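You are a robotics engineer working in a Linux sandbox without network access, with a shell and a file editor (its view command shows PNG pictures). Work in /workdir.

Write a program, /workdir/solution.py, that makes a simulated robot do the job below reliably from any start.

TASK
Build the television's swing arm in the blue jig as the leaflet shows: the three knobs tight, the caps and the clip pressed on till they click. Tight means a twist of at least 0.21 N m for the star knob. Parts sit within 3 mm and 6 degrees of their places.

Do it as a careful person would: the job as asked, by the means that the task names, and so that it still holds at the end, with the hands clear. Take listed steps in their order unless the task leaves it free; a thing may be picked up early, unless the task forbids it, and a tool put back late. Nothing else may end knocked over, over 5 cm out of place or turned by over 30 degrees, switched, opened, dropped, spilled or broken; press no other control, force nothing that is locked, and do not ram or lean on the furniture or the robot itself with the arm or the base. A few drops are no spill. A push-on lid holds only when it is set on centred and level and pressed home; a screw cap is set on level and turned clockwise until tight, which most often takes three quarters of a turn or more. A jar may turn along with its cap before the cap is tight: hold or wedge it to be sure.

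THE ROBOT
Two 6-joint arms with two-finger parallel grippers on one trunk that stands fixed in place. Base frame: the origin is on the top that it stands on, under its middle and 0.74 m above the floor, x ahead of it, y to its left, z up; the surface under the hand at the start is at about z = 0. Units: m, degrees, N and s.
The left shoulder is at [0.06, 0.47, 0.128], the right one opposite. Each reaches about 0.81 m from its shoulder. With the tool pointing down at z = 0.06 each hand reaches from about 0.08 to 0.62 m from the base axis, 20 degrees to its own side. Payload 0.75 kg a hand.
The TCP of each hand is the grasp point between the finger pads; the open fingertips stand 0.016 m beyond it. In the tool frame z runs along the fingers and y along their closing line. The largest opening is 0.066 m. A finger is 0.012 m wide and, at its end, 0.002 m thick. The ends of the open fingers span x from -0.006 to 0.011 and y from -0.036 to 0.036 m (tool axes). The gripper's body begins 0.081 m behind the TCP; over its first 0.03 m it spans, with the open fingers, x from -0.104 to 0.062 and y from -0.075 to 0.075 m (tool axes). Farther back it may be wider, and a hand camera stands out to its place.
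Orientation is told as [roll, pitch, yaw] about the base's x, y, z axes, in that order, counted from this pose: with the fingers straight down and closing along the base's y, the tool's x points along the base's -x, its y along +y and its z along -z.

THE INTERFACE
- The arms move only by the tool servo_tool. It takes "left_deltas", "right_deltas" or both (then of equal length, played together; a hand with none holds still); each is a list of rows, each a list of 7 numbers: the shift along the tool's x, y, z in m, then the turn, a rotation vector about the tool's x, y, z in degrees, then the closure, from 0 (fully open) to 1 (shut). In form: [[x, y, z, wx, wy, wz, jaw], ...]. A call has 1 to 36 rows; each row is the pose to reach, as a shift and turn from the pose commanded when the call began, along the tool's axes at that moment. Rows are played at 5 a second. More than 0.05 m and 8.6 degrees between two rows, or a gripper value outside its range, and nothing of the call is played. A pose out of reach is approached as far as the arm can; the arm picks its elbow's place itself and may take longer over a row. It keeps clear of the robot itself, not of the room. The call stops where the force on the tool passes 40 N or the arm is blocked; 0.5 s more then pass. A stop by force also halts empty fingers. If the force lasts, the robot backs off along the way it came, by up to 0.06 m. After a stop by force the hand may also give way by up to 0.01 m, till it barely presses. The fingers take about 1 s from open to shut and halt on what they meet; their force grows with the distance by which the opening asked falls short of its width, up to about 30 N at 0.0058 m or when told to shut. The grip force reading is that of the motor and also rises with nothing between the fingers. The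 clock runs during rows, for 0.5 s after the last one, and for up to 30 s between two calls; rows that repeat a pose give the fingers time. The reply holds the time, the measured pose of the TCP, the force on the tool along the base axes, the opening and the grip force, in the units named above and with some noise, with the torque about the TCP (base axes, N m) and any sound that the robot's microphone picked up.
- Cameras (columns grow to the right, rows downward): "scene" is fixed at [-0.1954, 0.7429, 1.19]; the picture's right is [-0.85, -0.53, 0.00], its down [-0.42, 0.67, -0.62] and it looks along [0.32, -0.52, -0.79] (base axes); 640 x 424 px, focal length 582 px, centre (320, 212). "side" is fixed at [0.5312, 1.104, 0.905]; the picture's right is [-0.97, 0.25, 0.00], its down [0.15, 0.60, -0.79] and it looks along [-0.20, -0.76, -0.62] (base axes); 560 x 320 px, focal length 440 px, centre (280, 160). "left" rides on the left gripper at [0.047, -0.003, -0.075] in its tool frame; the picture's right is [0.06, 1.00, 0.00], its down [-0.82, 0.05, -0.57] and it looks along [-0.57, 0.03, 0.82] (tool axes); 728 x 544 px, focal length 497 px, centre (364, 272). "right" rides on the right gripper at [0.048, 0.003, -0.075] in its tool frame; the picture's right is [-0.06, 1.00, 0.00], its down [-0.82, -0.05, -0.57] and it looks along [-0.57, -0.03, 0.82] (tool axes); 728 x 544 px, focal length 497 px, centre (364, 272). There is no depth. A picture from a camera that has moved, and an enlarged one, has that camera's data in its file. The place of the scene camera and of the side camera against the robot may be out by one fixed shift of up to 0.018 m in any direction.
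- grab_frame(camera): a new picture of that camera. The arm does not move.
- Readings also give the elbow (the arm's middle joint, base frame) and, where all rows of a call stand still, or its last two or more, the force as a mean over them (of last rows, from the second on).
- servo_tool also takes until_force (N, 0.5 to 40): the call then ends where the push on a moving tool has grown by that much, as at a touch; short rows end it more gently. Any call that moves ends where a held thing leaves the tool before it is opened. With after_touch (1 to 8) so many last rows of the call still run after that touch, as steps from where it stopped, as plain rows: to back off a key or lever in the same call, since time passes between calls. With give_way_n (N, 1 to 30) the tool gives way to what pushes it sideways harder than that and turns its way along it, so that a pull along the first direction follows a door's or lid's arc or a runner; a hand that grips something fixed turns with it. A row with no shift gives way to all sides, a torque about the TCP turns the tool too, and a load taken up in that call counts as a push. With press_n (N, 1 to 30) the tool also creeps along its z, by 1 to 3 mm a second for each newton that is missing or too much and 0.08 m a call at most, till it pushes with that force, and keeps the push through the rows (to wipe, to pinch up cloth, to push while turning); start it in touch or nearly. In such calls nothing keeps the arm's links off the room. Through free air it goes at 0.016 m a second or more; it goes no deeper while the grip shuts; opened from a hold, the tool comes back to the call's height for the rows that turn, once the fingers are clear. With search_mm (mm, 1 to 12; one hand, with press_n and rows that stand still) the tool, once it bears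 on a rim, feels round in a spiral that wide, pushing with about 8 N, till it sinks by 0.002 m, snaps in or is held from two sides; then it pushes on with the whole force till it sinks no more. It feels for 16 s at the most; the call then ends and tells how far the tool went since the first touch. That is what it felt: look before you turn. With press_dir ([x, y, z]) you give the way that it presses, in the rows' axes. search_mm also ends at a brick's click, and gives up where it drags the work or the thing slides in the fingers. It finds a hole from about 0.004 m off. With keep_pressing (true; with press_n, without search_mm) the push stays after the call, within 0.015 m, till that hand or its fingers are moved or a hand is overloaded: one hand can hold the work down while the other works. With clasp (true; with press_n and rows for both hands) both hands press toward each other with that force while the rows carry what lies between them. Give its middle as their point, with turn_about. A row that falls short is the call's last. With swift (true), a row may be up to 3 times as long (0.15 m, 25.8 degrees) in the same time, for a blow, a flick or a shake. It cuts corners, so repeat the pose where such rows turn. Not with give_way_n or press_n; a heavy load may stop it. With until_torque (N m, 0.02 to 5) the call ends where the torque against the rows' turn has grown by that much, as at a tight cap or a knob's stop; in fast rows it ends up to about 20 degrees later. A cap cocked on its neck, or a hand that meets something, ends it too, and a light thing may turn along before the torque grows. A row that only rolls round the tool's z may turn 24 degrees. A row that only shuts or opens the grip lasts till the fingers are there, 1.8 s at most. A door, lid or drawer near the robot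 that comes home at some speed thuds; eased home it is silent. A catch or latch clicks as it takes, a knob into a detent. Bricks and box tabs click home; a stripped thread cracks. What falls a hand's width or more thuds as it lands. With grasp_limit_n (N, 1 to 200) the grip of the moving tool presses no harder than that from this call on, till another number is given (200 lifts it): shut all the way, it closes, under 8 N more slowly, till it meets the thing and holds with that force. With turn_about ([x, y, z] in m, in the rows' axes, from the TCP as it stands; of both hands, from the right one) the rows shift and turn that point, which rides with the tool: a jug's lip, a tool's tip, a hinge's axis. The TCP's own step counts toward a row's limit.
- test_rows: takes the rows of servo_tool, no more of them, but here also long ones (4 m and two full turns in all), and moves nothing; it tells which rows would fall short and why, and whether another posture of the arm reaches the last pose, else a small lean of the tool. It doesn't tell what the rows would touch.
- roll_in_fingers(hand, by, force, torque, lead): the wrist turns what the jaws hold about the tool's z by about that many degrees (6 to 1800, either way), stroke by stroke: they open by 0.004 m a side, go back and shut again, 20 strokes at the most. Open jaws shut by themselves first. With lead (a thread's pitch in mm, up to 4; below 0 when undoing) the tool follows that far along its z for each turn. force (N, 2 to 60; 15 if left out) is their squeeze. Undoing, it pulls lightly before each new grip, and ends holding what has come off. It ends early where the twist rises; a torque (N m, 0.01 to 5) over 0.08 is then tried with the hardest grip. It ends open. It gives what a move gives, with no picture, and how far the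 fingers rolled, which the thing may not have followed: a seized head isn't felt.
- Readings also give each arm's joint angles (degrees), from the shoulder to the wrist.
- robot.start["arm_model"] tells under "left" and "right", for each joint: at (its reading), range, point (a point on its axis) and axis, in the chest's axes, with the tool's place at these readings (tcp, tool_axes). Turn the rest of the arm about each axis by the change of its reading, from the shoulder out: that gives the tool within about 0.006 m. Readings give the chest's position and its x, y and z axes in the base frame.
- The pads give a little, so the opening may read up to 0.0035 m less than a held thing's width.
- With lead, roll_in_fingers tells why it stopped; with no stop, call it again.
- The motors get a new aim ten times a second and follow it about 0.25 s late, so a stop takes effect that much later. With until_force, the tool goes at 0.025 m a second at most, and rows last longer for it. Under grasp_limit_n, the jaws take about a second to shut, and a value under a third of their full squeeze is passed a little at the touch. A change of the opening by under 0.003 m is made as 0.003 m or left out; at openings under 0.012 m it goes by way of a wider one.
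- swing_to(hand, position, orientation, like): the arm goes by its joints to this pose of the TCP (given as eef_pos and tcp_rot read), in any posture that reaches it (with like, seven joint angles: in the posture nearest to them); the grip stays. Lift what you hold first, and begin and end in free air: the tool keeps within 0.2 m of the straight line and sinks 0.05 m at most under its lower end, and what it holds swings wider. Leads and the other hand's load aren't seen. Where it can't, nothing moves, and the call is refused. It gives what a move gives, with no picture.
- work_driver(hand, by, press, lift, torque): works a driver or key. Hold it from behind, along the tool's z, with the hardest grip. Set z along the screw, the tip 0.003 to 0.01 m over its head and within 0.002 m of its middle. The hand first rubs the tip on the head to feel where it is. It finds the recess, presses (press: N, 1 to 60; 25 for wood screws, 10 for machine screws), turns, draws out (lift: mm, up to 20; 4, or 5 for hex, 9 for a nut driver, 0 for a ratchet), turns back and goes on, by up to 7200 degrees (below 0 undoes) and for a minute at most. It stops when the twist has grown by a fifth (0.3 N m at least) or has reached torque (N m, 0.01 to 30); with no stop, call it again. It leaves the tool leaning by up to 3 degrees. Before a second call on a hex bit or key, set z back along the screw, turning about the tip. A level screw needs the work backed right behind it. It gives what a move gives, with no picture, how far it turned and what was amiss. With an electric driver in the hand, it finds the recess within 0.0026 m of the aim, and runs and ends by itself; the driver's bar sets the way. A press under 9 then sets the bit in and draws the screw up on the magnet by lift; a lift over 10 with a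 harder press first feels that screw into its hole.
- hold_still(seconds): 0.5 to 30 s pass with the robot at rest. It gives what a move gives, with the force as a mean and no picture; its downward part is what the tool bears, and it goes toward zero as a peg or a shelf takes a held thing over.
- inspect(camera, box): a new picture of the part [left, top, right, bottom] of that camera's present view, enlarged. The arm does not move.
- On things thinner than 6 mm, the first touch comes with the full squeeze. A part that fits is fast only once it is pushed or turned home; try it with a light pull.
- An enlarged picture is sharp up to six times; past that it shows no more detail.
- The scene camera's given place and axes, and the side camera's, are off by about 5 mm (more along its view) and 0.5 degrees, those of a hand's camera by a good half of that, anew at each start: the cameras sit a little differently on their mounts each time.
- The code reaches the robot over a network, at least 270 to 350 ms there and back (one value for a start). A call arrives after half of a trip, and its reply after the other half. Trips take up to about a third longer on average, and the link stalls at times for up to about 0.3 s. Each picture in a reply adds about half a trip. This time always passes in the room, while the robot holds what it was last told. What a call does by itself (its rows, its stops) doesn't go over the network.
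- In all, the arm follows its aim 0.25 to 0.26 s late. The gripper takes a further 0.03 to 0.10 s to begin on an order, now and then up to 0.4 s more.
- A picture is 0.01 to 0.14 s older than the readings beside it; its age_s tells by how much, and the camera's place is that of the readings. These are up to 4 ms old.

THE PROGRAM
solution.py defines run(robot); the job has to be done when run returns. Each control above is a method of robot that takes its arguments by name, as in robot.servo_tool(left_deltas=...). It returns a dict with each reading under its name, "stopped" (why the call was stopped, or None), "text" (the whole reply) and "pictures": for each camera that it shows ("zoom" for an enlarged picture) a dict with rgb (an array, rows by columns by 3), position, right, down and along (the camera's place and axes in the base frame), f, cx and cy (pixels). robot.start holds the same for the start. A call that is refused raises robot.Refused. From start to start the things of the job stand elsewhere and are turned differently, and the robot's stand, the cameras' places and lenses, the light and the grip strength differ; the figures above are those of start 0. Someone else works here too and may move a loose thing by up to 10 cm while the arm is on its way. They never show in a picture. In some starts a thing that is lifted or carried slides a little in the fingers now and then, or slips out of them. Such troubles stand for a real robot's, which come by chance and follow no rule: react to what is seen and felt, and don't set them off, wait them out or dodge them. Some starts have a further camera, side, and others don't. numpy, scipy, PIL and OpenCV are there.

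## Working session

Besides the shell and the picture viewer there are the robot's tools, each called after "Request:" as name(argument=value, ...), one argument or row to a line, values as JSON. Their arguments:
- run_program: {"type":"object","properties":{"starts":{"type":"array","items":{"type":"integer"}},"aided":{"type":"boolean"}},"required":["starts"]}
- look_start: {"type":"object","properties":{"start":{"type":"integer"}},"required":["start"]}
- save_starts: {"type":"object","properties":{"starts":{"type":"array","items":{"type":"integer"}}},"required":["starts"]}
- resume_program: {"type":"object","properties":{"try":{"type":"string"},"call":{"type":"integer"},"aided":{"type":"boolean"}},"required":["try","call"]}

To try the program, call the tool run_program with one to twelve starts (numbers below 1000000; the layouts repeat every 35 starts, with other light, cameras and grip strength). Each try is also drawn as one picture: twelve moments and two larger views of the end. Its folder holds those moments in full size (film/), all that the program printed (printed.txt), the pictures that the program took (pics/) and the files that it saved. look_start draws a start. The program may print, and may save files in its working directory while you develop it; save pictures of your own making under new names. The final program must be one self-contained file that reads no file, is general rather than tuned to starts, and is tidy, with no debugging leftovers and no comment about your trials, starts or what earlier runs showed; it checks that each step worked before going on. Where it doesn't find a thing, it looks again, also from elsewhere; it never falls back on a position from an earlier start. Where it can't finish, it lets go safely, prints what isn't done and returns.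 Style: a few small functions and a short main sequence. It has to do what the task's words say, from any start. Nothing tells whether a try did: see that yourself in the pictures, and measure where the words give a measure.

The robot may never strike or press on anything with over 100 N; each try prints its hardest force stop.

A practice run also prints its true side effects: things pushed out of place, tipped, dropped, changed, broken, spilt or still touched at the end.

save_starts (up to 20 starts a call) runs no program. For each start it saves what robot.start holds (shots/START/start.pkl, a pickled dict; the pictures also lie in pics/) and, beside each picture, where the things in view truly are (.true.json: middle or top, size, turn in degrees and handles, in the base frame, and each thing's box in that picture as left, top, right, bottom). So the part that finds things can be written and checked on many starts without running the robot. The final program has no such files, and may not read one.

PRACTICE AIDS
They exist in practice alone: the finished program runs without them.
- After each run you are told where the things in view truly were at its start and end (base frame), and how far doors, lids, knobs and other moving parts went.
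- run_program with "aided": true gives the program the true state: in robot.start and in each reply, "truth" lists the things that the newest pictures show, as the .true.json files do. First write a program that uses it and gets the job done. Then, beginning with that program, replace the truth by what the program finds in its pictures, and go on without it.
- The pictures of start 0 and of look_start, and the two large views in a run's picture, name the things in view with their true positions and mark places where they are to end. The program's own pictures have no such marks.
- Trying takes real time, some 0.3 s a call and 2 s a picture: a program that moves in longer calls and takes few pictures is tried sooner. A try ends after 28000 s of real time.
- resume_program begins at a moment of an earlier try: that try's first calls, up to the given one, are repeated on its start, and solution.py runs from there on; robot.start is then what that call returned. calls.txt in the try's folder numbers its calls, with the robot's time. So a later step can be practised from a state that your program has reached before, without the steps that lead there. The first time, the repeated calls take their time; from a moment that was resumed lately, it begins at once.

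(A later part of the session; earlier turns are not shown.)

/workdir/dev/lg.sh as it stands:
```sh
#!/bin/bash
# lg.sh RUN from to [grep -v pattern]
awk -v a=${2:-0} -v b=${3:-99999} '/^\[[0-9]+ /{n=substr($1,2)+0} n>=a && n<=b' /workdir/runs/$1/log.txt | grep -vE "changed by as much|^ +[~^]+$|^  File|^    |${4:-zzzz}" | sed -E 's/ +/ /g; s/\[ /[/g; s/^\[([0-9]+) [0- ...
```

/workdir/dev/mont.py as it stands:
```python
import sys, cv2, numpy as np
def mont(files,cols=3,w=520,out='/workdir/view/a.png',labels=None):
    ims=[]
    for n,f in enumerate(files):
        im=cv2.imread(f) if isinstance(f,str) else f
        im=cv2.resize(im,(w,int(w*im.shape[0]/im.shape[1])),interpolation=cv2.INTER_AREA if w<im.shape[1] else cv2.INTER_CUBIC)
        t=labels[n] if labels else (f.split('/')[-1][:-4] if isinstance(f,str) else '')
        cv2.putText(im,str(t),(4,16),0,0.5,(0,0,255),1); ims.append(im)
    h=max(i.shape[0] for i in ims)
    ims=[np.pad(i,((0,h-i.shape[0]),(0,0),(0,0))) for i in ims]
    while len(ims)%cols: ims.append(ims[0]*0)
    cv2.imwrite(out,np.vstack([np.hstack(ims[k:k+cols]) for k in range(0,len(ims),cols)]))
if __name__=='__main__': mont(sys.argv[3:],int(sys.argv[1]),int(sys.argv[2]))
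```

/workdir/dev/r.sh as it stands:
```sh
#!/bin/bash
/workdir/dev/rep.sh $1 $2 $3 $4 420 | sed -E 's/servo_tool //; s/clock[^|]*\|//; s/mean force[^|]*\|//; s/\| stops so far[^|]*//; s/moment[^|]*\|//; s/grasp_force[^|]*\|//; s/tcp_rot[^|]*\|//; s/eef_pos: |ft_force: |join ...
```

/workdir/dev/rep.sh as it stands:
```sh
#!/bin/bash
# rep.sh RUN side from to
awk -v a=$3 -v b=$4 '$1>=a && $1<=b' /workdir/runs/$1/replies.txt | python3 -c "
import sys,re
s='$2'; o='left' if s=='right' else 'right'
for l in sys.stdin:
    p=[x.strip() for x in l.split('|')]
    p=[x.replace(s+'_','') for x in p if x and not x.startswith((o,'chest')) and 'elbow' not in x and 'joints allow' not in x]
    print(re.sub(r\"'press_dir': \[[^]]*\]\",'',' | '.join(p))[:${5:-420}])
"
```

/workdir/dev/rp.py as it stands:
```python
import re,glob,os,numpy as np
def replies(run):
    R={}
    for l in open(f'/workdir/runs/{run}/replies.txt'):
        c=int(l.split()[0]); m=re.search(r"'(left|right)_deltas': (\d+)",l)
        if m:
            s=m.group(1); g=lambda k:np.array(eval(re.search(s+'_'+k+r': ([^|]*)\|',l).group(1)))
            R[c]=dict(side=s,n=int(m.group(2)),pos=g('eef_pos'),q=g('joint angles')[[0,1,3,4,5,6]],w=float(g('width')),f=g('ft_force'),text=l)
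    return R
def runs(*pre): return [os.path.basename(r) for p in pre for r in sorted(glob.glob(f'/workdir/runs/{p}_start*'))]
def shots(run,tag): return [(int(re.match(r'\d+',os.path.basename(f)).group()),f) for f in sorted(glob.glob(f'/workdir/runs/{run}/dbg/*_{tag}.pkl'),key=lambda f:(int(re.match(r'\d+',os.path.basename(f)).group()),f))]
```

Request:
run_program(
  starts=[140,147,154,168,156,160,141,146,142,143,165,173],
  aided=true,
)

```text
start 140: the program ran to its end; ended at 2250 s after 927 calls; force stops 0; side effects: none; picture: runs/043_start140/film.png
truly, at the start (base frame, m): nylon washer middle [0.251, -0.27, 0.02], turned 62.0 degrees; flanged bush middle [0.343, -0.49, 0.012], turned 7.0 degrees; long arm middle [0.586, 0.289, 0.035], turned 99.0 degrees; steel washer middle [0.307, -0.3, 0.02], turned 62.0 degrees; nylon washer middle [0.22, -0.326, 0.02], turned 62.0 degrees; flanged bush middle [0.458, -0.178, 0.012], turned 41.0 degrees; short arm middle [0.215, 0.296, 0.035], turned 178.0 degrees; steel washer middle [0.277, -0.357, 0.02], turned 62.0 degrees; nylon washer middle [0.19, -0.383, 0.02], turned 62.0 degrees; flanged bush middle [0.438, -0.411, 0.012], turned -56.0 degrees; swivel head middle [0.202, 0.452, 0.02], turned 8.0 degrees; steel washer middle [0.246, -0.413, 0.02], turned 62.0 degrees; television plate middle [0.348, 0.418, 0.013], turned -131.0 degrees; star knob middle [0.645, -0.355, 0.009], turned 171.0 degrees; star knob middle [0.459, -0.239, 0.009], turned -14.0 degrees; star knob middle [0.425, -0.493, 0.009], turned -52.0 degrees
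truly, at the end (base frame, m): nylon washer middle [0.338, 0.105, 0.036], turned 67.0 degrees; flanged bush middle [0.304, -0.031, 0.079], turned 90.0 degrees; long arm middle [0.321, 0.036, 0.076], turned -104.0 degrees; steel washer middle [0.303, -0.031, 0.094], turned 118.0 degrees; nylon washer middle [0.303, -0.032, 0.065], turned 82.0 degrees; flanged bush middle [0.338, 0.105, 0.05], turned 66.0 degrees; short arm middle [0.329, -0.08, 0.106], turned -63.0 degrees; steel washer middle [0.353, -0.129, 0.124], turned 130.0 degrees; flanged bush middle [0.354, -0.129, 0.108], turned -36.0 degrees; swivel head middle [0.338, -0.142, 0.119], turned -139.0 degrees; television plate middle [0.316, -0.16, 0.13], turned -139.0 degrees; star knob middle [0.354, -0.129, 0.134], turned 158.0 degrees; star knob middle [0.338, 0.105, 0.075], turned 53.0 degrees; star knob middle [0.304, -0.032, 0.105], turned -59.0 degrees; lock cap middle [0.331, -0.173, 0.136], turned -166.0 degrees; lock cap middle [0.306, -0.144, 0.136], turned -102.0 degrees

start 147: the program ran to its end; ended at 1198 s after 517 calls; force stops 0; side effects: none; picture: runs/043_start147/film.png
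truly, at the start (base frame, m): nylon washer middle [0.213, -0.214, 0.02], turned 97.0 degrees; flanged bush middle [0.483, -0.358, 0.012], turned -113.0 degrees; long arm middle [0.339, 0.34, 0.035], turned 6.0 degrees; steel washer middle [0.277, -0.207, 0.02], turned 97.0 degrees; nylon washer middle [0.221, -0.278, 0.02], turned 97.0 degrees; flanged bush middle [0.463, -0.04, 0.012], turned 67.0 degrees; short arm middle [0.109, 0.26, 0.035], turned -85.0 degrees; steel washer middle [0.285, -0.27, 0.02], turned 97.0 degrees; nylon washer middle [0.229, -0.341, 0.02], turned 97.0 degrees; flanged bush middle [0.425, -0.131, 0.012], turned -23.0 degrees; swivel head middle [0.535, 0.4, 0.02], turned -56.0 degrees; steel washer middle [0.292, -0.334, 0.02], turned 97.0 degrees; television plate middle [0.425, 0.207, 0.013], turned -94.0 degrees; star knob middle [0.39, -0.07, 0.009], turned 95.0 degrees; star knob middle [0.43, -0.201, 0.009], turned 65.0 degrees; star knob middle [0.096, -0.207, 0.009], turned 138.0 degrees
truly, at the end (base frame, m): nylon washer middle [0.288, 0.206, 0.036], turned 104.0 degrees; flanged bush middle [0.478, -0.347, 0.012], turned -105.0 degrees; long arm middle [0.27, 0.137, 0.076], turned -104.0 degrees; steel washer middle [0.287, 0.205, 0.065], turned 146.0 degrees; nylon washer middle [0.254, 0.069, 0.065], turned 88.0 degrees; flanged bush middle [0.287, 0.205, 0.05], turned 47.0 degrees; short arm middle [0.109, 0.26, 0.035], turned -85.0 degrees; steel washer middle [0.278, -0.267, 0.02], turned 104.0 degrees; nylon washer middle [0.23, -0.343, 0.02], turned 102.0 degrees; flanged bush middle [0.413, -0.125, 0.012], turned -18.0 degrees; swivel head middle [0.535, 0.4, 0.02], turned -56.0 degrees; steel washer middle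 [0.292, -0.329, 0.02], turned 103.0 degrees; television plate middle [0.425, 0.207, 0.013], turned -94.0 degrees; star knob middle [0.288, 0.205, 0.075], turned -179.0 degrees; star knob middle [0.43, -0.201, 0.009], turned 65.0 degrees; star knob middle [0.096, -0.207, 0.009], turned 138.0 degrees

start 154: the program ran to its end; ended at 1918 s after 841 calls; force stops 0; side effects: none; picture: runs/043_start154/film.png
truly, at the start (base frame, m): nylon washer middle [0.167, -0.109, 0.02], turned 94.0 degrees; flanged bush middle [0.104, -0.286, 0.012], turned 140.0 degrees; long arm middle [0.324, 0.518, 0.035], turned -178.0 degrees; steel washer middle [0.231, -0.104, 0.02], turned 94.0 degrees; nylon washer middle [0.172, -0.172, 0.02], turned 94.0 degrees; flanged bush middle [0.465, -0.013, 0.012], turned -59.0 degrees; short arm middle [0.488, 0.319, 0.035], turned 113.0 degrees; steel washer middle [0.236, -0.168, 0.02], turned 94.0 degrees; nylon washer middle [0.176, -0.236, 0.02], turned 94.0 degrees; flanged bush middle [0.417, -0.16, 0.012], turned 99.0 degrees; swivel head middle [0.197, 0.677, 0.02], turned -24.0 degrees; steel washer middle [0.24, -0.232, 0.02], turned 94.0 degrees; television plate middle [0.408, 0.752, 0.011], turned 71.0 degrees; star knob middle [0.2, 0.011, 0.009], turned -73.0 degrees; star knob middle [0.357, -0.271, 0.009], turned -60.0 degrees; star knob middle [0.422, 0.159, 0.009], turned 98.0 degrees
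truly, at the end (base frame, m): nylon washer middle [0.338, 0.305, 0.036], turned 104.0 degrees; flanged bush middle [0.352, 0.069, 0.108], turned -17.0 degrees; long arm middle [0.321, 0.237, 0.076], turned -103.0 degrees; steel washer middle [0.339, 0.305, 0.065], turned 120.0 degrees; nylon washer middle [0.305, 0.169, 0.065], turned 87.0 degrees; flanged bush middle [0.337, 0.305, 0.049], turned -25.0 degrees; short arm middle [0.329, 0.118, 0.106], turned -64.0 degrees; steel washer middle [0.352, 0.069, 0.124], turned 80.0 degrees; nylon washer middle [0.352, 0.069, 0.095], turned 38.0 degrees; flanged bush middle [0.305, 0.169, 0.079], turned 179.0 degrees; swivel head middle [0.336, 0.056, 0.119], turned -140.0 degrees; steel washer middle [0.305, 0.169, 0.094], turned 93.0 degrees; television plate middle [0.314, 0.038, 0.13], turned -140.0 degrees; star knob middle [0.338, 0.305, 0.075], turned -65.0 degrees; star knob middle [0.352, 0.069, 0.134], turned -66.0 degrees; star knob middle [0.305, 0.169, 0.105], turned 22.0 degrees

start 168: the program ran to its end; ended at 2257 s after 931 calls; force stops 1, the hardest at 40 N; side effects: none; picture: runs/043_start168/film.png
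truly, at the start (base frame, m): nylon washer middle [0.331, -0.222, 0.02], turned 92.0 degrees; flanged bush middle [0.172, 0.052, 0.012], turned 84.0 degrees; long arm middle [0.09, 0.196, 0.035], turned -146.0 degrees; steel washer middle [0.395, -0.22, 0.02], turned 92.0 degrees; nylon washer middle [0.333, -0.286, 0.02], turned 92.0 degrees; flanged bush middle [0.463, -0.189, 0.012], turned -55.0 degrees; short arm middle [0.26, 0.489, 0.035], turned 92.0 degrees; steel washer middle [0.397, -0.284, 0.02], turned 92.0 degrees; nylon washer middle [0.336, -0.35, 0.02], turned 92.0 degrees; flanged bush middle [0.49, -0.341, 0.012], turned -94.0 degrees; swivel head middle [0.347, 0.529, 0.02], turned 144.0 degrees; steel washer middle [0.4, -0.348, 0.02], turned 92.0 degrees; television plate middle [0.565, 0.294, 0.017], turned 148.0 degrees; star knob middle [0.45, -0.051, 0.009], turned -129.0 degrees; star knob middle [0.26, -0.219, 0.009], turned -56.0 degrees; star knob middle [0.279, -0.443, 0.009], turned 82.0 degrees
truly, at the end (base frame, m): nylon washer middle [0.303, 0.018, 0.065], turned 118.0 degrees; flanged bush middle [0.338, 0.155, 0.05], turned 84.0 degrees; long arm middle [0.321, 0.086, 0.076], turned -105.0 degrees; steel washer middle [0.354, -0.08, 0.124], turned 108.0 degrees; nylon washer middle [0.354, -0.08, 0.095], turned 87.0 degrees; flanged bush middle [0.354, -0.08, 0.108], turned -30.0 degrees; short arm middle [0.329, -0.031, 0.106], turned -63.0 degrees; steel washer middle [0.339, 0.155, 0.065], turned 143.0 degrees; nylon washer middle [0.339, 0.155, 0.036], turned 140.0 degrees; flanged bush middle [0.304, 0.018, 0.079], turned -30.0 degrees; swivel head middle [0.338, -0.092, 0.119], turned -141.0 degrees; steel washer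 middle [0.303, 0.018, 0.094], turned 106.0 degrees; television plate middle [0.317, -0.11, 0.13], turned -141.0 degrees; star knob middle [0.354, -0.08, 0.134], turned 175.0 degrees; star knob middle [0.304, 0.018, 0.105], turned -110.0 degrees; star knob middle [0.338, 0.155, 0.075], turned 158.0 degrees

start 156: the program ran to its end; ended at 2214 s after 949 calls; force stops 2, the hardest at 40 N; side effects: none; picture: runs/043_start156/film.png
truly, at the start (base frame, m): nylon washer middle [0.272, -0.35, 0.02], turned 92.0 degrees; flanged bush middle [0.634, -0.376, 0.012], turned 40.0 degrees; long arm middle [0.128, 0.175, 0.035], turned 167.0 degrees; steel washer middle [0.336, -0.348, 0.02], turned 92.0 degrees; nylon washer middle [0.274, -0.414, 0.02], turned 92.0 degrees; flanged bush middle [0.498, -0.307, 0.012], turned -111.0 degrees; short arm middle [0.35, 0.38, 0.035], turned -48.0 degrees; steel washer middle [0.338, -0.412, 0.02], turned 92.0 degrees; nylon washer middle [0.276, -0.478, 0.02], turned 92.0 degrees; flanged bush middle [0.375, -0.256, 0.012], turned 7.0 degrees; swivel head middle [0.098, 0.296, 0.02], turned 54.0 degrees; steel washer middle [0.34, -0.476, 0.02], turned 92.0 degrees; television plate middle [0.499, 0.307, 0.017], turned 40.0 degrees; star knob middle [0.433, -0.4, 0.009], turned -13.0 degrees; star knob middle [0.19, -0.41, 0.009], turned 169.0 degrees; star knob middle [0.444, -0.129, 0.009], turned 108.0 degrees
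truly, at the end (base frame, m): nylon washer middle [0.304, -0.032, 0.065], turned 141.0 degrees; long arm middle [0.321, 0.036, 0.076], turned -104.0 degrees; steel washer middle [0.305, -0.032, 0.094], turned 149.0 degrees; nylon washer middle [0.337, 0.105, 0.036], turned 149.0 degrees; flanged bush middle [0.305, -0.032, 0.079], turned -61.0 degrees; short arm middle [0.329, -0.082, 0.106], turned -64.0 degrees; steel washer middle [0.353, -0.131, 0.124], turned 125.0 degrees; nylon washer middle [0.353, -0.131, 0.095], turned 142.0 degrees; flanged bush middle [0.353, -0.131, 0.108], turned 5.0 degrees; swivel head middle [0.337, -0.143, 0.119], turned -143.0 degrees; steel washer middle [0.337, 0.105, 0.065], turned -178.0 degrees; television plate middle [0.314, -0.16, 0.13], turned -143.0 degrees; star knob middle [0.338, 0.105, 0.075], turned 141.0 degrees; star knob middle [0.353, -0.131, 0.134], turned 110.0 degrees; star knob middle [0.305, -0.031, 0.105], turned 53.0 degrees; lock cap middle [0.328, -0.173, 0.136], turned -144.0 degrees

start 160: the program ran to its end; ended at 2323 s after 1014 calls; force stops 0; side effects: none; picture: runs/043_start160/film.png
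truly, at the start (base frame, m): nylon washer middle [0.263, -0.298, 0.02], turned 91.0 degrees; flanged bush middle [0.498, -0.015, 0.012], turned -136.0 degrees; long arm middle [0.117, 0.111, 0.035], turned -90.0 degrees; steel washer middle [0.327, -0.297, 0.02], turned 91.0 degrees; nylon washer middle [0.264, -0.362, 0.02], turned 91.0 degrees; flanged bush middle [0.482, -0.264, 0.012], turned 103.0 degrees; short arm middle [0.275, 0.291, 0.035], turned -130.0 degrees; steel washer middle [0.328, -0.361, 0.02], turned 91.0 degrees; nylon washer middle [0.265, -0.426, 0.02], turned 91.0 degrees; flanged bush middle [0.128, -0.259, 0.012], turned -88.0 degrees; swivel head middle [0.45, 0.488, 0.02], turned -43.0 degrees; steel washer middle [0.329, -0.425, 0.02], turned 91.0 degrees; television plate middle [0.445, 0.277, 0.017], turned 155.0 degrees; star knob middle [0.491, -0.153, 0.009], turned -141.0 degrees; star knob middle [0.632, -0.322, 0.009], turned 65.0 degrees; star knob middle [0.472, -0.073, 0.009], turned -26.0 degrees
truly, at the end (base frame, m): nylon washer middle [0.305, 0.019, 0.065], turned 98.0 degrees; flanged bush middle [0.338, 0.155, 0.05], turned -180.0 degrees; long arm middle [0.322, 0.087, 0.076], turned -104.0 degrees; steel washer middle [0.337, 0.155, 0.065], turned 145.0 degrees; nylon washer middle [0.352, -0.078, 0.095], turned 125.0 degrees; short arm middle [0.328, -0.029, 0.106], turned -64.0 degrees; steel washer middle [0.352, -0.078, 0.124], turned 105.0 degrees; nylon washer middle [0.338, 0.155, 0.036], turned 135.0 degrees; flanged bush middle [0.352, -0.079, 0.108], turned -126.0 degrees; swivel head middle [0.338, -0.092, 0.119], turned -139.0 degrees; steel washer middle [0.304, 0.019, 0.094], turned 159.0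 degrees; television plate middle [0.316, -0.111, 0.13], turned -139.0 degrees; star knob middle [0.305, 0.02, 0.105], turned 102.0 degrees; star knob middle [0.352, -0.078, 0.134], turned 69.0 degrees; star knob middle [0.338, 0.155, 0.075], turned 44.0 degrees; lock cap middle [0.306, -0.094, 0.136], turned -104.0 degrees

start 141: the program ran to its end; ended at 2151 s after 903 calls; force stops 1, the hardest at 40 N; side effects: none; picture: runs/043_start141/film.png
truly, at the start (base frame, m): nylon washer middle [0.18, -0.244, 0.02], turned 115.0 degrees; flanged bush middle [0.499, -0.111, 0.012], turned 97.0 degrees; long arm middle [0.37, 0.352, 0.035], turned -116.0 degrees; steel washer middle [0.239, -0.217, 0.02], turned 115.0 degrees; nylon washer middle [0.207, -0.302, 0.02], turned 115.0 degrees; flanged bush middle [0.592, -0.274, 0.012], turned -159.0 degrees; short arm middle [0.341, 0.544, 0.035], turned 0.0 degrees; steel washer middle [0.265, -0.275, 0.02], turned 115.0 degrees; nylon washer middle [0.234, -0.36, 0.02], turned 115.0 degrees; flanged bush middle [0.413, -0.253, 0.012], turned 30.0 degrees; swivel head middle [0.061, 0.32, 0.02], turned -83.0 degrees; steel washer middle [0.292, -0.333, 0.02], turned 115.0 degrees; television plate middle [0.599, 0.355, 0.013], turned -103.0 degrees; star knob middle [0.441, 0.013, 0.009], turned 144.0 degrees; star knob middle [0.411, -0.157, 0.009], turned -22.0 degrees; star knob middle [0.456, -0.417, 0.009], turned 84.0 degrees
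truly, at the end (base frame, m): nylon washer middle [0.305, 0.019, 0.065], turned 48.0 degrees; flanged bush middle [0.352, -0.081, 0.108], turned 104.0 degrees; long arm middle [0.321, 0.087, 0.076], turned -104.0 degrees; steel washer middle [0.304, 0.02, 0.094], turned 141.0 degrees; nylon washer middle [0.353, -0.08, 0.095], turned 27.0 degrees; flanged bush middle [0.305, 0.019, 0.079], turned -87.0 degrees; short arm middle [0.329, -0.031, 0.106], turned -65.0 degrees; steel washer middle [0.353, -0.08, 0.124], turned 92.0 degrees; nylon washer middle [0.338, 0.155, 0.036], turned -166.0 degrees; flanged bush middle [0.338, 0.155, 0.05], turned 118.0 degrees; swivel head middle [0.336, -0.093, 0.119], turned -141.0 degrees; steel washer middle [0.338, 0.155, 0.065], turned 163.0 degrees; television plate middle [0.314, -0.111, 0.13], turned -140.0 degrees; star knob middle [0.352, -0.08, 0.134], turned -6.0 degrees; star knob middle [0.305, 0.019, 0.105], turned 32.0 degrees; star knob middle [0.338, 0.155, 0.075], turned 100.0 degrees

start 146: the program ran to its end; ended at 1639 s after 681 calls; force stops 0; side effects: none; picture: runs/043_start146/film.png
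truly, at the start (base frame, m): nylon washer middle [0.275, -0.282, 0.02], turned 93.0 degrees; flanged bush middle [0.468, -0.304, 0.012], turned -90.0 degrees; long arm middle [0.111, 0.102, 0.035], turned -78.0 degrees; steel washer middle [0.339, -0.278, 0.02], turned 93.0 degrees; nylon washer middle [0.279, -0.346, 0.02], turned 93.0 degrees; flanged bush middle [0.482, 0.033, 0.012], turned -142.0 degrees; short arm middle [0.464, 0.237, 0.035], turned -38.0 degrees; steel washer middle [0.343, -0.342, 0.02], turned 93.0 degrees; nylon washer middle [0.282, -0.41, 0.02], turned 93.0 degrees; flanged bush middle [0.164, -0.217, 0.012], turned -125.0 degrees; swivel head middle [0.144, 0.335, 0.02], turned -38.0 degrees; steel washer middle [0.346, -0.406, 0.02], turned 93.0 degrees; television plate middle [0.302, 0.496, 0.013], turned 151.0 degrees; star knob middle [0.216, -0.062, 0.009], turned 60.0 degrees; star knob middle [0.172, -0.139, 0.009], turned -14.0 degrees; star knob middle [0.49, -0.13, 0.009], turned 74.0 degrees
truly, at the end (base frame, m): nylon washer middle [0.338, 0.155, 0.036], turned 168.0 degrees; flanged bush middle [0.439, -0.266, 0.012], turned 134.0 degrees; long arm middle [0.321, 0.087, 0.076], turned -103.0 degrees; steel washer middle [0.305, 0.019, 0.094], turned 162.0 degrees; nylon washer middle [0.353, -0.08, 0.095], turned 125.0 degrees; flanged bush middle [0.337, 0.155, 0.049], turned -154.0 degrees; short arm middle [0.329, -0.03, 0.106], turned -65.0 degrees; steel washer middle [0.337, -0.345, 0.02], turned 93.0 degrees; nylon washer middle [0.305, 0.02, 0.065], turned 143.0 degrees; flanged bush middle [0.305, 0.019, 0.079], turned -157.0 degrees; swivel head middle [0.144, 0.335, 0.02], turned -38.0 degrees;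 steel washer middle [0.338, 0.156, 0.065], turned 164.0 degrees; television plate middle [0.302, 0.496, 0.013], turned 151.0 degrees; star knob middle [0.338, 0.155, 0.075], turned 17.0 degrees; star knob middle [0.172, -0.139, 0.009], turned -14.0 degrees; star knob middle [0.305, 0.019, 0.105], turned -2.0 degrees

start 142: the program ran to its end; ended at 2181 s after 884 calls; force stops 0; side effects: none; picture: runs/043_start142/film.png
truly, at the start (base frame, m): nylon washer middle [0.275, -0.193, 0.02], turned 92.0 degrees; flanged bush middle [0.422, -0.327, 0.012], turned -75.0 degrees; long arm middle [0.447, 0.353, 0.035], turned 1.0 degrees; steel washer middle [0.339, -0.191, 0.02], turned 92.0 degrees; nylon washer middle [0.277, -0.257, 0.02], turned 92.0 degrees; flanged bush middle [0.489, -0.125, 0.012], turned -5.0 degrees; short arm middle [0.136, 0.136, 0.035], turned -114.0 degrees; steel washer middle [0.341, -0.255, 0.02], turned 92.0 degrees; nylon washer middle [0.28, -0.321, 0.02], turned 92.0 degrees; flanged bush middle [0.6, -0.259, 0.012], turned 118.0 degrees; swivel head middle [0.349, 0.426, 0.02], turned 5.0 degrees; steel washer middle [0.344, -0.319, 0.02], turned 92.0 degrees; television plate middle [0.239, 0.391, 0.013], turned -6.0 degrees; star knob middle [0.435, 0.191, 0.009], turned -111.0 degrees; star knob middle [0.125, -0.308, 0.009], turned -164.0 degrees; star knob middle [0.51, -0.38, 0.009], turned -161.0 degrees
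truly, at the end (base frame, m): nylon washer middle [0.304, 0.069, 0.065], turned 114.0 degrees; flanged bush middle [0.352, -0.03, 0.108], turned -43.0 degrees; long arm middle [0.322, 0.137, 0.076], turned -104.0 degrees; steel washer middle [0.337, 0.206, 0.065], turned 117.0 degrees; nylon washer middle [0.353, -0.03, 0.095], turned 81.0 degrees; short arm middle [0.329, 0.02, 0.106], turned -65.0 degrees; steel washer middle [0.353, -0.03, 0.124], turned 82.0 degrees; nylon washer middle [0.337, 0.205, 0.036], turned 144.0 degrees; swivel head middle [0.337, -0.043, 0.119], turned -139.0 degrees; steel washer middle [0.305, 0.069, 0.094], turned -18.0 degrees; television plate middle [0.316, -0.061, 0.13], turned -140.0 degrees; star knob middle [0.338, 0.205, 0.075], turned -150.0 degrees; star knob middle [0.353, -0.03, 0.134], turned 114.0 degrees; star knob middle [0.305, 0.069, 0.105], turned -111.0 degrees; lock cap middle [0.306, -0.045, 0.136], turned -70.0 degrees; lock cap middle [0.33, -0.074, 0.136], turned -36.0 degrees

start 143: the program ran to its end; ended at 2021 s after 863 calls; force stops 1, the hardest at 40 N; side effects: none; picture: runs/043_start143/film.png
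truly, at the start (base frame, m): nylon washer middle [0.255, -0.441, 0.02], turned 74.0 degrees; flanged bush middle [0.427, -0.522, 0.012], turned 40.0 degrees; long arm middle [0.144, 0.049, 0.035], turned -144.0 degrees; steel washer middle [0.317, -0.458, 0.02], turned 74.0 degrees; nylon washer middle [0.238, -0.502, 0.02], turned 74.0 degrees; flanged bush middle [0.465, -0.45, 0.012], turned 78.0 degrees; short arm middle [0.106, 0.242, 0.035], turned 77.0 degrees; steel washer middle [0.299, -0.52, 0.02], turned 74.0 degrees; nylon washer middle [0.22, -0.564, 0.02], turned 74.0 degrees; flanged bush middle [0.535, -0.541, 0.012], turned -115.0 degrees; swivel head middle [0.255, 0.27, 0.02], turned 75.0 degrees; steel washer middle [0.282, -0.581, 0.02], turned 74.0 degrees; television plate middle [0.553, 0.167, 0.017], turned 105.0 degrees; star knob middle [0.215, -0.243, 0.009], turned 88.0 degrees; star knob middle [0.436, -0.207, 0.009], turned 148.0 degrees; star knob middle [0.478, -0.374, 0.009], turned 167.0 degrees
truly, at the end (base frame, m): nylon washer middle [0.338, 0.005, 0.036], turned 162.0 degrees; flanged bush middle [0.353, -0.229, 0.108], turned 83.0 degrees; long arm middle [0.322, -0.063, 0.076], turned -104.0 degrees; steel washer middle [0.338, 0.004, 0.065], turned 144.0 degrees; nylon washer middle [0.305, -0.131, 0.065], turned 144.0 degrees; flanged bush middle [0.338, 0.005, 0.05], turned 142.0 degrees; short arm middle [0.328, -0.18, 0.106], turned -64.0 degrees; steel washer middle [0.305, -0.131, 0.094], turned 162.0 degrees; nylon washer middle [0.352, -0.23, 0.095], turned 154.0 degrees; flanged bush middle [0.305, -0.131, 0.079], turned -24.0 degrees; swivel head middle [0.338, -0.242, 0.119], turned -138.0 degrees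; steel washer middle [0.353, -0.228, 0.124], turned 139.0 degrees; television plate middle [0.317, -0.261, 0.13], turned -138.0 degrees; star knob middle [0.338, 0.005, 0.075], turned 15.0 degrees; star knob middle [0.353, -0.229, 0.134], turned 167.0 degrees; star knob middle [0.305, -0.131, 0.105], turned 129.0 degrees

start 165: the program ran to its end; ended at 2333 s after 986 calls; force stops 0; side effects: none; picture: runs/043_start165/film.png
truly, at the start (base frame, m): nylon washer middle [0.361, -0.097, 0.02], turned 79.0 degrees; flanged bush middle [0.198, 0.107, 0.012], turned 71.0 degrees; long arm middle [0.387, 0.579, 0.035], turned -91.0 degrees; steel washer middle [0.424, -0.11, 0.02], turned 79.0 degrees; nylon washer middle [0.348, -0.16, 0.02], turned 79.0 degrees; flanged bush middle [0.265, -0.186, 0.012], turned -155.0 degrees; short arm middle [0.167, 0.31, 0.035], turned -139.0 degrees; steel washer middle [0.411, -0.172, 0.02], turned 79.0 degrees; nylon washer middle [0.336, -0.223, 0.02], turned 79.0 degrees; flanged bush middle [0.516, -0.22, 0.012], turned -122.0 degrees; swivel head middle [0.152, 0.596, 0.02], turned 175.0 degrees; steel washer middle [0.399, -0.235, 0.02], turned 79.0 degrees; television plate middle [0.575, 0.513, 0.013], turned 163.0 degrees; star knob middle [0.191, 0.007, 0.009], turned -22.0 degrees; star knob middle [0.115, -0.091, 0.009], turned -42.0 degrees; star knob middle [0.596, -0.088, 0.009], turned -19.0 degrees
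truly, at the end (base frame, m): nylon washer middle [0.337, 0.305, 0.036], turned 97.0 degrees; flanged bush middle [0.337, 0.305, 0.05], turned 89.0 degrees; long arm middle [0.321, 0.237, 0.076], turned -104.0 degrees; steel washer middle [0.353, 0.07, 0.124], turned 63.0 degrees; nylon washer middle [0.353, 0.069, 0.095], turned 56.0 degrees; flanged bush middle [0.353, 0.07, 0.108], turned -125.0 degrees; short arm middle [0.329, 0.119, 0.106], turned -64.0 degrees; steel washer middle [0.337, 0.306, 0.065], turned -151.0 degrees; nylon washer middle [0.305, 0.169, 0.065], turned 99.0 degrees; flanged bush middle [0.305, 0.169, 0.079], turned -42.0 degrees; swivel head middle [0.338, 0.057, 0.119], turned -140.0 degrees; television plate middle [0.316, 0.039, 0.13], turned -141.0 degrees; star knob middle [0.338, 0.305, 0.075], turned 2.0 degrees; star knob middle [0.353, 0.069, 0.134], turned 68.0 degrees; star knob middle [0.305, 0.169, 0.105], turned 13.0 degrees; lock cap middle [0.33, 0.026, 0.136], turned -37.0 degrees

start 173: the program ran to its end; ended at 2384 s after 1014 calls; force stops 0; side effects: none; picture: runs/043_start173/film.png
truly, at the start (base frame, m): nylon washer middle [0.249, -0.145, 0.02], turned 98.0 degrees; flanged bush middle [0.172, 0.06, 0.012], turned 161.0 degrees; long arm middle [0.339, 0.642, 0.035], turned -79.0 degrees; steel washer middle [0.312, -0.136, 0.02], turned 98.0 degrees; nylon washer middle [0.258, -0.208, 0.02], turned 98.0 degrees; flanged bush middle [0.194, -0.017, 0.012], turned -23.0 degrees; short arm middle [0.275, 0.456, 0.035], turned -158.0 degrees; steel washer middle [0.321, -0.199, 0.02], turned 98.0 degrees; nylon washer middle [0.267, -0.272, 0.02], turned 98.0 degrees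; flanged bush middle [0.403, -0.042, 0.012], turned -12.0 degrees; swivel head middle [0.457, 0.381, 0.02], turned 80.0 degrees; steel washer middle [0.33, -0.263, 0.02], turned 98.0 degrees; television plate middle [0.159, 0.615, 0.013], turned -30.0 degrees; star knob middle [0.428, -0.231, 0.009], turned 38.0 degrees; star knob middle [0.445, -0.102, 0.009], turned -140.0 degrees; star knob middle [0.627, -0.203, 0.009], turned -55.0 degrees
truly, at the end (base frame, m): nylon washer middle [0.353, 0.069, 0.095], turned 81.0 degrees; flanged bush middle [0.305, 0.169, 0.079], turned -160.0 degrees; long arm middle [0.322, 0.237, 0.076], turned -104.0 degrees; steel washer middle [0.353, 0.07, 0.124], turned 82.0 degrees; nylon washer middle [0.338, 0.305, 0.036], turned 95.0 degrees; flanged bush middle [0.338, 0.305, 0.05], turned 19.0 degrees; short arm middle [0.329, 0.119, 0.106], turned -64.0 degrees; steel washer middle [0.338, 0.305, 0.065], turned 117.0 degrees; nylon washer middle [0.305, 0.169, 0.065], turned 116.0 degrees; flanged bush middle [0.353, 0.069, 0.108], turned -9.0 degrees; swivel head middle [0.336, 0.056, 0.119], turned -141.0 degrees; steel washer middle [0.305, 0.17, 0.094], turned 160.0 degrees; television plate middle [0.314, 0.039, 0.13], turned -141.0 degrees; star knob middle [0.305, 0.169, 0.105], turned 82.0 degrees; star knob middle [0.338, 0.305, 0.075], turned -58.0 degrees; star knob middle [0.353, 0.069, 0.134], turned 4.0 degrees
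```

```bash
cd /workdir; cat > dev/ba.sh <<'E'
#!/bin/bash
# ba.sh PREFIX : batch analysis
for r in /workdir/runs/$1_*; do echo "$(basename $r) snaps $(grep -o 'heard:[^|]*' $r/replies.txt | sed 's/heard: //' | cut -c1-14 | tr '\n' ';') built $(grep -c SAVED $r/log.txt)"; grep -E "TROUBLE|Error|askew [-]?[3-9]|STOPPED.*(force|block)|slipped" $r/log.txt | sed -E 's/^\[([0-9]+) [0-9]+s\]/   \1/; s/stopped in row [0-9]+ //; s/ \(the readings.*//' | cut -c1-100; grep -c "leant" $r/replies.txt | grep -v '^0'; done
E
chmod +x dev/ba.sh; dev/ba.sh 043
```

```text
043_start140 snaps thud ;snap;snap ;snap; built 20
   106 TROUBLE the bush has got lost
   572 slipped [ -66.2 -213.5   13.2   -0.6    0.6  -33.5]
   572 TROUBLE the steel washer has got lost
   694 TROUBLE the plate has got lost
043_start141 snaps snap ;snap ;snap ; built 20
   449 TROUBLE the right hand does not reach
   719 STOPPED (right hand): the force on the tool passed its limit at 40 N
   819 TROUBLE the clip has got lost
043_start142 snaps snap;snap;snap; built 20
   118 TROUBLE the bush has got lost
   338 slipped [-146.7  118.8  -32.2    1.2    0.6  -50.1]
   338 TROUBLE the short arm has got lost
   701 TROUBLE the plate has got lost
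043_start143 snaps thud ;snap ;snap ;snap ; built 20
   127 slipped [-78.6  33.5  72.8   0.5  -0.2 -22. ]
   127 TROUBLE the long arm has got lost
   244 STOPPED (right hand): the force on the tool passed its limit at 40 N
   516 TROUBLE the swivel head has got lost
   748 TROUBLE the cap has got lost
043_start146 snaps  built 12
   131 TROUBLE the long arm has got lost
   325 slipped [ 162.2 -325.   -25.9   -0.7    0.3  -51.5]
   325 TROUBLE the bush has got lost
   468 TROUBLE the right hand does not reach
   527 TROUBLE the bush has got lost
   541 TROUBLE the bush has got lost
   556 TROUBLE the bush has got lost
   571 TROUBLE the bush has got lost
   628 TROUBLE no bush is in sight
   635 TROUBLE the bush has got lost
   652 TROUBLE the bush has got lost
   666 TROUBLE the bush has got lost
   680 TROUBLE the bush has got lost
043_start147 snaps  built 7
   131 TROUBLE the long arm has got lost
   215 TROUBLE the right hand does not get at the knob
   356 TROUBLE the bush has got lost
   371 TROUBLE the bush has got lost
   388 TROUBLE the bush has got lost
   403 TROUBLE the bush has got lost
   460 TROUBLE no bush is in sight
   468 TROUBLE the bush has got lost
   483 TROUBLE the bush has got lost
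   499 TROUBLE the bush has got lost
   515 TROUBLE the bush has got lost
043_start154 snaps snap;snap;snap; built 20
   484 TROUBLE the bush has got lost
043_start156 snaps snap ;snap ;snap ; built 20
   386 STOPPED (left hand): the force on the tool passed its limit at 40 N
   771 STOPPED (right hand): the force on the tool passed its limit at 40 N
043_start160 snaps snap;snap;snap; built 20
   529 TROUBLE the swivel head has got lost
   970 TROUBLE the clip does not go home
043_start165 snaps snap;snap;snap; built 20
   207 TROUBLE the steel washer sits askew in the fingers
   213 TROUBLE the steel washer has got lost
   224 TROUBLE the steel washer has got lost
   476 TROUBLE the knob has got lost
   722 TROUBLE the right hand does not get at the knob
   732 TROUBLE the right hand does not get at the knob
043_start168 snaps snap ;snap ;snap ; built 20
   104 TROUBLE the bush has got lost
   164 STOPPED (left hand): the force on the tool passed its limit at 40 N
   165 TROUBLE the long arm is held up above its post
   174 TROUBLE the long arm has got lost
   582 TROUBLE the swivel head has got lost
043_start173 snaps snap;snap;snap; built 20
   553 slipped [ 0.5  2.  23.4  0.7  0.2 -1.2]
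   649 slipped [ 100.8  291.5   52.8   -0.5    1.7 -139.6]
   649 TROUBLE the swivel head has got lost
```

```bash
cd /workdir; dev/lg.sh 043_start147 345 404 | head -40; dev/lg.sh 043_start146 520 572 | grep -E "step|take|width"; grep -h -A4 "step bush" runs/043_*/log.txt | grep width | awk '{print $4}' | sort | tr '\n' ' '; echo;  grep -h -A4 "step bush" runs/04[12]_*/log.txt | grep width | awk '{print $4}' | sort | tr '\n' ' '
```

```text
345 vantage [(-20, 0, 1.86)]
347 a_stack 0.6907 [0. 3.3 0.7 0. 0.1 0.1]
347 b_sits 0.8443 [-0. -0.4 1.1 -0. -0.3 0. ]
347 TRUE nylon washer [0.254, 0.069, 0.065] 88.0 tilt 0 [0.063, 0.067] ERR [0.4 0.1 0.5]
347 SAVED 6 built
347 step bush right -0.26 final [0.482 -0.356 0. ] 9.8896 [0.254 0.069 0.066] 10.0 [69.617 41.952 54.108 -0.05 77.01 -5.073]
349 a_take 0.7956 0.7952 [5. 2.2 -0.9 -0.3 0. 3.1]
351 stage [1.3 0. 4.9 -0. -0. 0.2]
355 width 0.0269 [0.3 3.4 1. 0.1 -0.2 0.3]
356 TROUBLE the bush has got lost
363 bush [([0.481, -0.351, 0.011], 0.77)]
363 step bush right -0.26 final [0.481 -0.351 -0. ] 9.954 [0.254 0.069 0.066] 10.0 [69.617 41.952 54.108 -0.05 77.01 -5.073]
365 a_take 0.7801 0.7805 [5.8 0.2 -0.6 -0.2 0.2 3. ]
367 stage [0.8 -1.9 5.8 -0.2 -0.4 0.1]
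368 again [-1. -0.1 4.3 0.2 0.2 0.1]
370 width 0.025 [-1.1 -0.6 0.9 0.2 0.4 -0. ]
371 TROUBLE the bush has got lost
378 bush [([0.481, -0.349, 0.011], 0.78)]
378 step bush right -0.27 final [0.481 -0.349 -0. ] 9.9633 [0.254 0.069 0.066] 10.0 [69.617 41.952 54.108 -0.05 77.01 -5.073]
381 a_take 0.8385 0.8346 [2.4 2.9 -0.5 -0.2 -0.3 2.9]
383 stage [-0.8 -0.9 4.4 -0.4 -0.1 0.1]
387 width 0.025 [-1.7 1.9 1. -0.3 0. 0.5]
388 TROUBLE the bush has got lost
394 bush [([0.478, -0.346, 0.011], 0.78)]
394 step bush right -0.27 final [0.424 -0.131 0.001] 10.297 [0.254 0.069 0.066] 10.0 [69.617 41.952 54.108 -0.05 77.01 -5.073]
396 a_take 0.8141 0.8139 [3. 3.6 -1.6 -0.5 -0.1 0. ]
398 stage [-1.8 0.5 5.2 0.2 0.2 -0.1]
402 width 0.0242 [1.8 -1.4 3.7 0.4 -0.6 -0.1]
403 TROUBLE the bush has got lost
521 a_take 0.8159 0.7945 [0.2 -0.1 1.5 0.1 0.1 3. ]
526 width 0.0244 [-1.9 0.6 0.1 -0.1 0. 0.1]
534 step bush right -7.76 [0.442 -0.269 0.023] 39.9155 [0.437 -0.26 0.014] 35.0 [43.392 31.018 93.848 -40.081 71.349 122.213]
536 a_take 0.8319 0.8257 [-0. -0.4 1. 0.2 0.2 0. ]
540 width 0.0223 [-2.5 1.6 -0.5 0.1 0.4 -0.1]
548 step bush right -7.84 [0.441 -0.269 0.023] 44.8795 [0.441 -0.259 0.014] 30.0 [39.32 37.897 79.506 -26.306 85.794 -42.896]
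551 a_take 0.8287 0.826 [-0.5 -1.9 0.6 -0.3 -0.1 6.1]
555 width 0.0226 [1.8 1.5 0.4 0.1 -0.6 0.2]
562 step bush right -7.84 [0.443 -0.269 0.023] 44.7289 [0.443 -0.259 0.014] 30.0 [39.202 38.187 78.963 -26.336 85.985 -43.094]
565 a_take 0.8391 0.8384 [-0.3 -1.1 0.7 -0.1 -0. 3. ]
570 width 0.0226 [-0.3 0.4 0. 0.1 -0. 0. ]
0.016 0.0162 0.0162 0.0162 0.0162 0.0162 0.0162 0.0162 0.0163 0.0163 0.0163 0.0163 0.0163 0.0163 0.0163 0.0163 0.0163 0.0163 0.0163 0.0163 0.0163 0.0163 0.0163 0.0163 0.0163 0.0164 0.0164 0.0164 0.0164 0.0164 0.0164 0.0164 0.0165 0.0165 0.0165 0.0165 0.0166 0.0166 0.0168 0.0223 0.0223 0.0223 0.0226 0.0226 0.0226 0.0242 0.0244 0.0244 0.025 0.025 0.0257 0.0257 0.0257 0.0269 0.0269 
0.0 0.016 0.016 0.016 0.016 0.016 0.016 0.016 0.016 0.016 0.0161 0.0161 0.0161 0.0161 0.0162 0.0162 0.0162 0.0162 0.0162 0.0162 0.0162 0.0162 0.0162 0.0162 0.0162 0.0162 0.0162 0.0162 0.0162 0.0163 0.0163 0.0163 0.0163 0.0163 0.0163 0.0163 0.0163 0.0163 0.0163 0.0164 0.0164 0.0164 0.0164 0.0164 0.0164 0.0164 0.0164 0.0164 0.0164 0.0164 0.0164 0.0164 0.0164 0.0164 0.0164 0.0164 0.0164 0.0164 0.0164 0.0164 0.0164 0.0164 0.0164 0.0164 0.0164 0.0164 0.0164 0.0164 0.0164 0.0164 0.0164 0.0164 0.0164 0.0164 0.0164 0.0165 0.0165 0.0165 0.0165 0.0165 0.0165 0.0165 0.0166 0.0166 0.0166 0.0166 0.0166 0.0246 0.0248 0.025 
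```

```bash
cd /workdir; dev/r.sh 043_start147 right 364 371; dev/r.sh 043_start147 right 83 92;  dev/lg.sh 043_start146 325 340; dev/lg.sh 043_start146 515 522 | grep step; dev/py dev/mont.py 3 420 runs/043_start147/dbg/{349,365,396}*take.jpg runs/043_start146/dbg/{521,536,551}*take.jpg; head -30 runs/043_start147/log.txt | grep array
```

```text
364 {12}  [0.4732 -0.3543 0.0565] |  [2.6 2.2 4.7] |  0.0659 |  [17.5 16.6 0.0 102.2 -5.0 54.7 21.4]
365 grab_frame {'camera': 'right'} taken
366 {8}  [0.4865 -0.3522 0.0335] |  [-12.3 -3.2 1.1] |  0.0339 |  [16.9 20.9 0.0 100.3 -4.0 52.3 17.3]
367 {5}  [0.4886 -0.3544 0.021] |  [2.7 0.9 4.6] |  0.0339 |  [16.8 22.0 0.0 101.4 -5.0 49.2 17.4]
368 {2}  [0.4868 -0.3526 0.0195] |  [-8.2 -2.4 0.9] |  0.0339 |  [16.8 22.1 0.0 101.5 -4.2 49.5 17.1]
369 {2}  [0.485 -0.3532 0.016] |  [-8.8 -1.8 3.6] |  0.0339 |  [16.8 22.6 0.0 101.4 -4.2 49.8 17.1]
370 {1}  [0.4854 -0.3535 0.016] |  [-10.9 -3.6 3.2] |   0.025 |  [16.8 22.7 0.0 101.3 -4.1 50.0 17.0]
371 {1}  [0.4852 -0.3527 0.0159] |  [-0.4 -0.3 -0.5] |   0.0406 |  [16.8 22.7 0.0 101.2 -3.9 50.0 16.9]
83 {'left7}  [0.2965 -0.4519 0.257] |  [9.0 2.1 5.3] |  0.0398 |  [4.5 -21.3 0.0 106.1 -0.2 97.5 6.5]
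84 {'left6}  [0.2965 -0.4519 0.257] |  [9.8 2.3 5.2] |  0.0398 |  [4.5 -21.3 0.0 106.1 -0.2 97.5 6.5]
85 {'left5}  [0.2965 -0.4519 0.257] |  [9.6 1.1 4.5] |  0.0398 |  [4.5 -21.3 0.0 106.1 -0.2 97.5 6.5]
86 {'left4}  [0.2965 -0.4519 0.257] |  [10.1 2.0 4.9] |  0.0398 |  [4.5 -21.3 0.0 106.1 -0.2 97.5 6.5]
87 {'left1}  [0.2964 -0.4519 0.257] |  [9.6 2.1 4.5] |  0.0398 |  [4.5 -21.3 0.0 106.1 -0.2 97.5 6.5]
88 {'left2}  [0.2964 -0.4519 0.257] |  [10.1 1.6 4.5] |  0.0398 |  [4.5 -21.3 0.0 106.1 -0.2 97.5 6.5]
89 {'left30}  [0.2964 -0.4519 0.257] |  [9.0 2.2 4.1] |  0.0398 |  [4.5 -21.3 0.0 106.1 -0.2 97.5 6.5]
90 {'left35 'press_n': 2 }  [0.2964 -0.4519 0.257] |  [10.2 2.5 5.5] |   0.0398 |  [4.5 -21.3 0.0 106.1 -0.2 97.5 6.5]
91 {'left1 'until_force': 0.5}  [0.2964 -0.4519 0.2571] |  [2.8 -0.5 2.0] |  0.0398 |  [4.5 -21.3 0.0 106.1 -0.2 97.6 6.5] | stopped in row 1 (left hand): the force on th
92 grab_frame {'camera': 'left'} taken
325 STOPPED  the held thing left the tool
325 slipped [162.2 -325. -25.9 -0.7 0.3 -51.5]
325 TROUBLE the bush has got lost
332 bush [([0.442, -0.269, 0.012], 0.83)]
332 step bush right -0.18 final [0.165 -0.218 0. ] 5.0263 [0.305 0.019 0.067] 5.0 [63.273 40.531 54.91 -1.818 82.565 -12.312]
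335 a_take 0.8892 0.884 [-0.5 -1.4 0.7 0.3 -0.1 1.1]
337 stage [-0.7 -0.6 6.6 -0.1 -0.2 0.2]
339 width 0.0162 [-1.7 -1.1 -1.6 -0.2 0.2 0.2]
340 tool 25.3923 4.8949 0.0005
340 vantage [(0, 33, 1.76)]
518 step bush right -7.75 [0.442 -0.269 0.023] 39.7812 [0.437 -0.26 0.014] 35.0 [43.382 31.013 93.857 -40.085 71.341 122.208]
[54 93s] [array([ 0.2,  0.2, -0.1, -0.9,  3.7,  2. , 11.6,  0.4, -1.8,  0.2, -0.1,  0. ]), array([-0.5, -0.5,  0.3,  1.3, -2.7, -2. , -7.4, -0.4,  5. ,  0.1,  0.4, -0. ])] [287.5 204.8   0.   -0.   -0.  -90. ]
```

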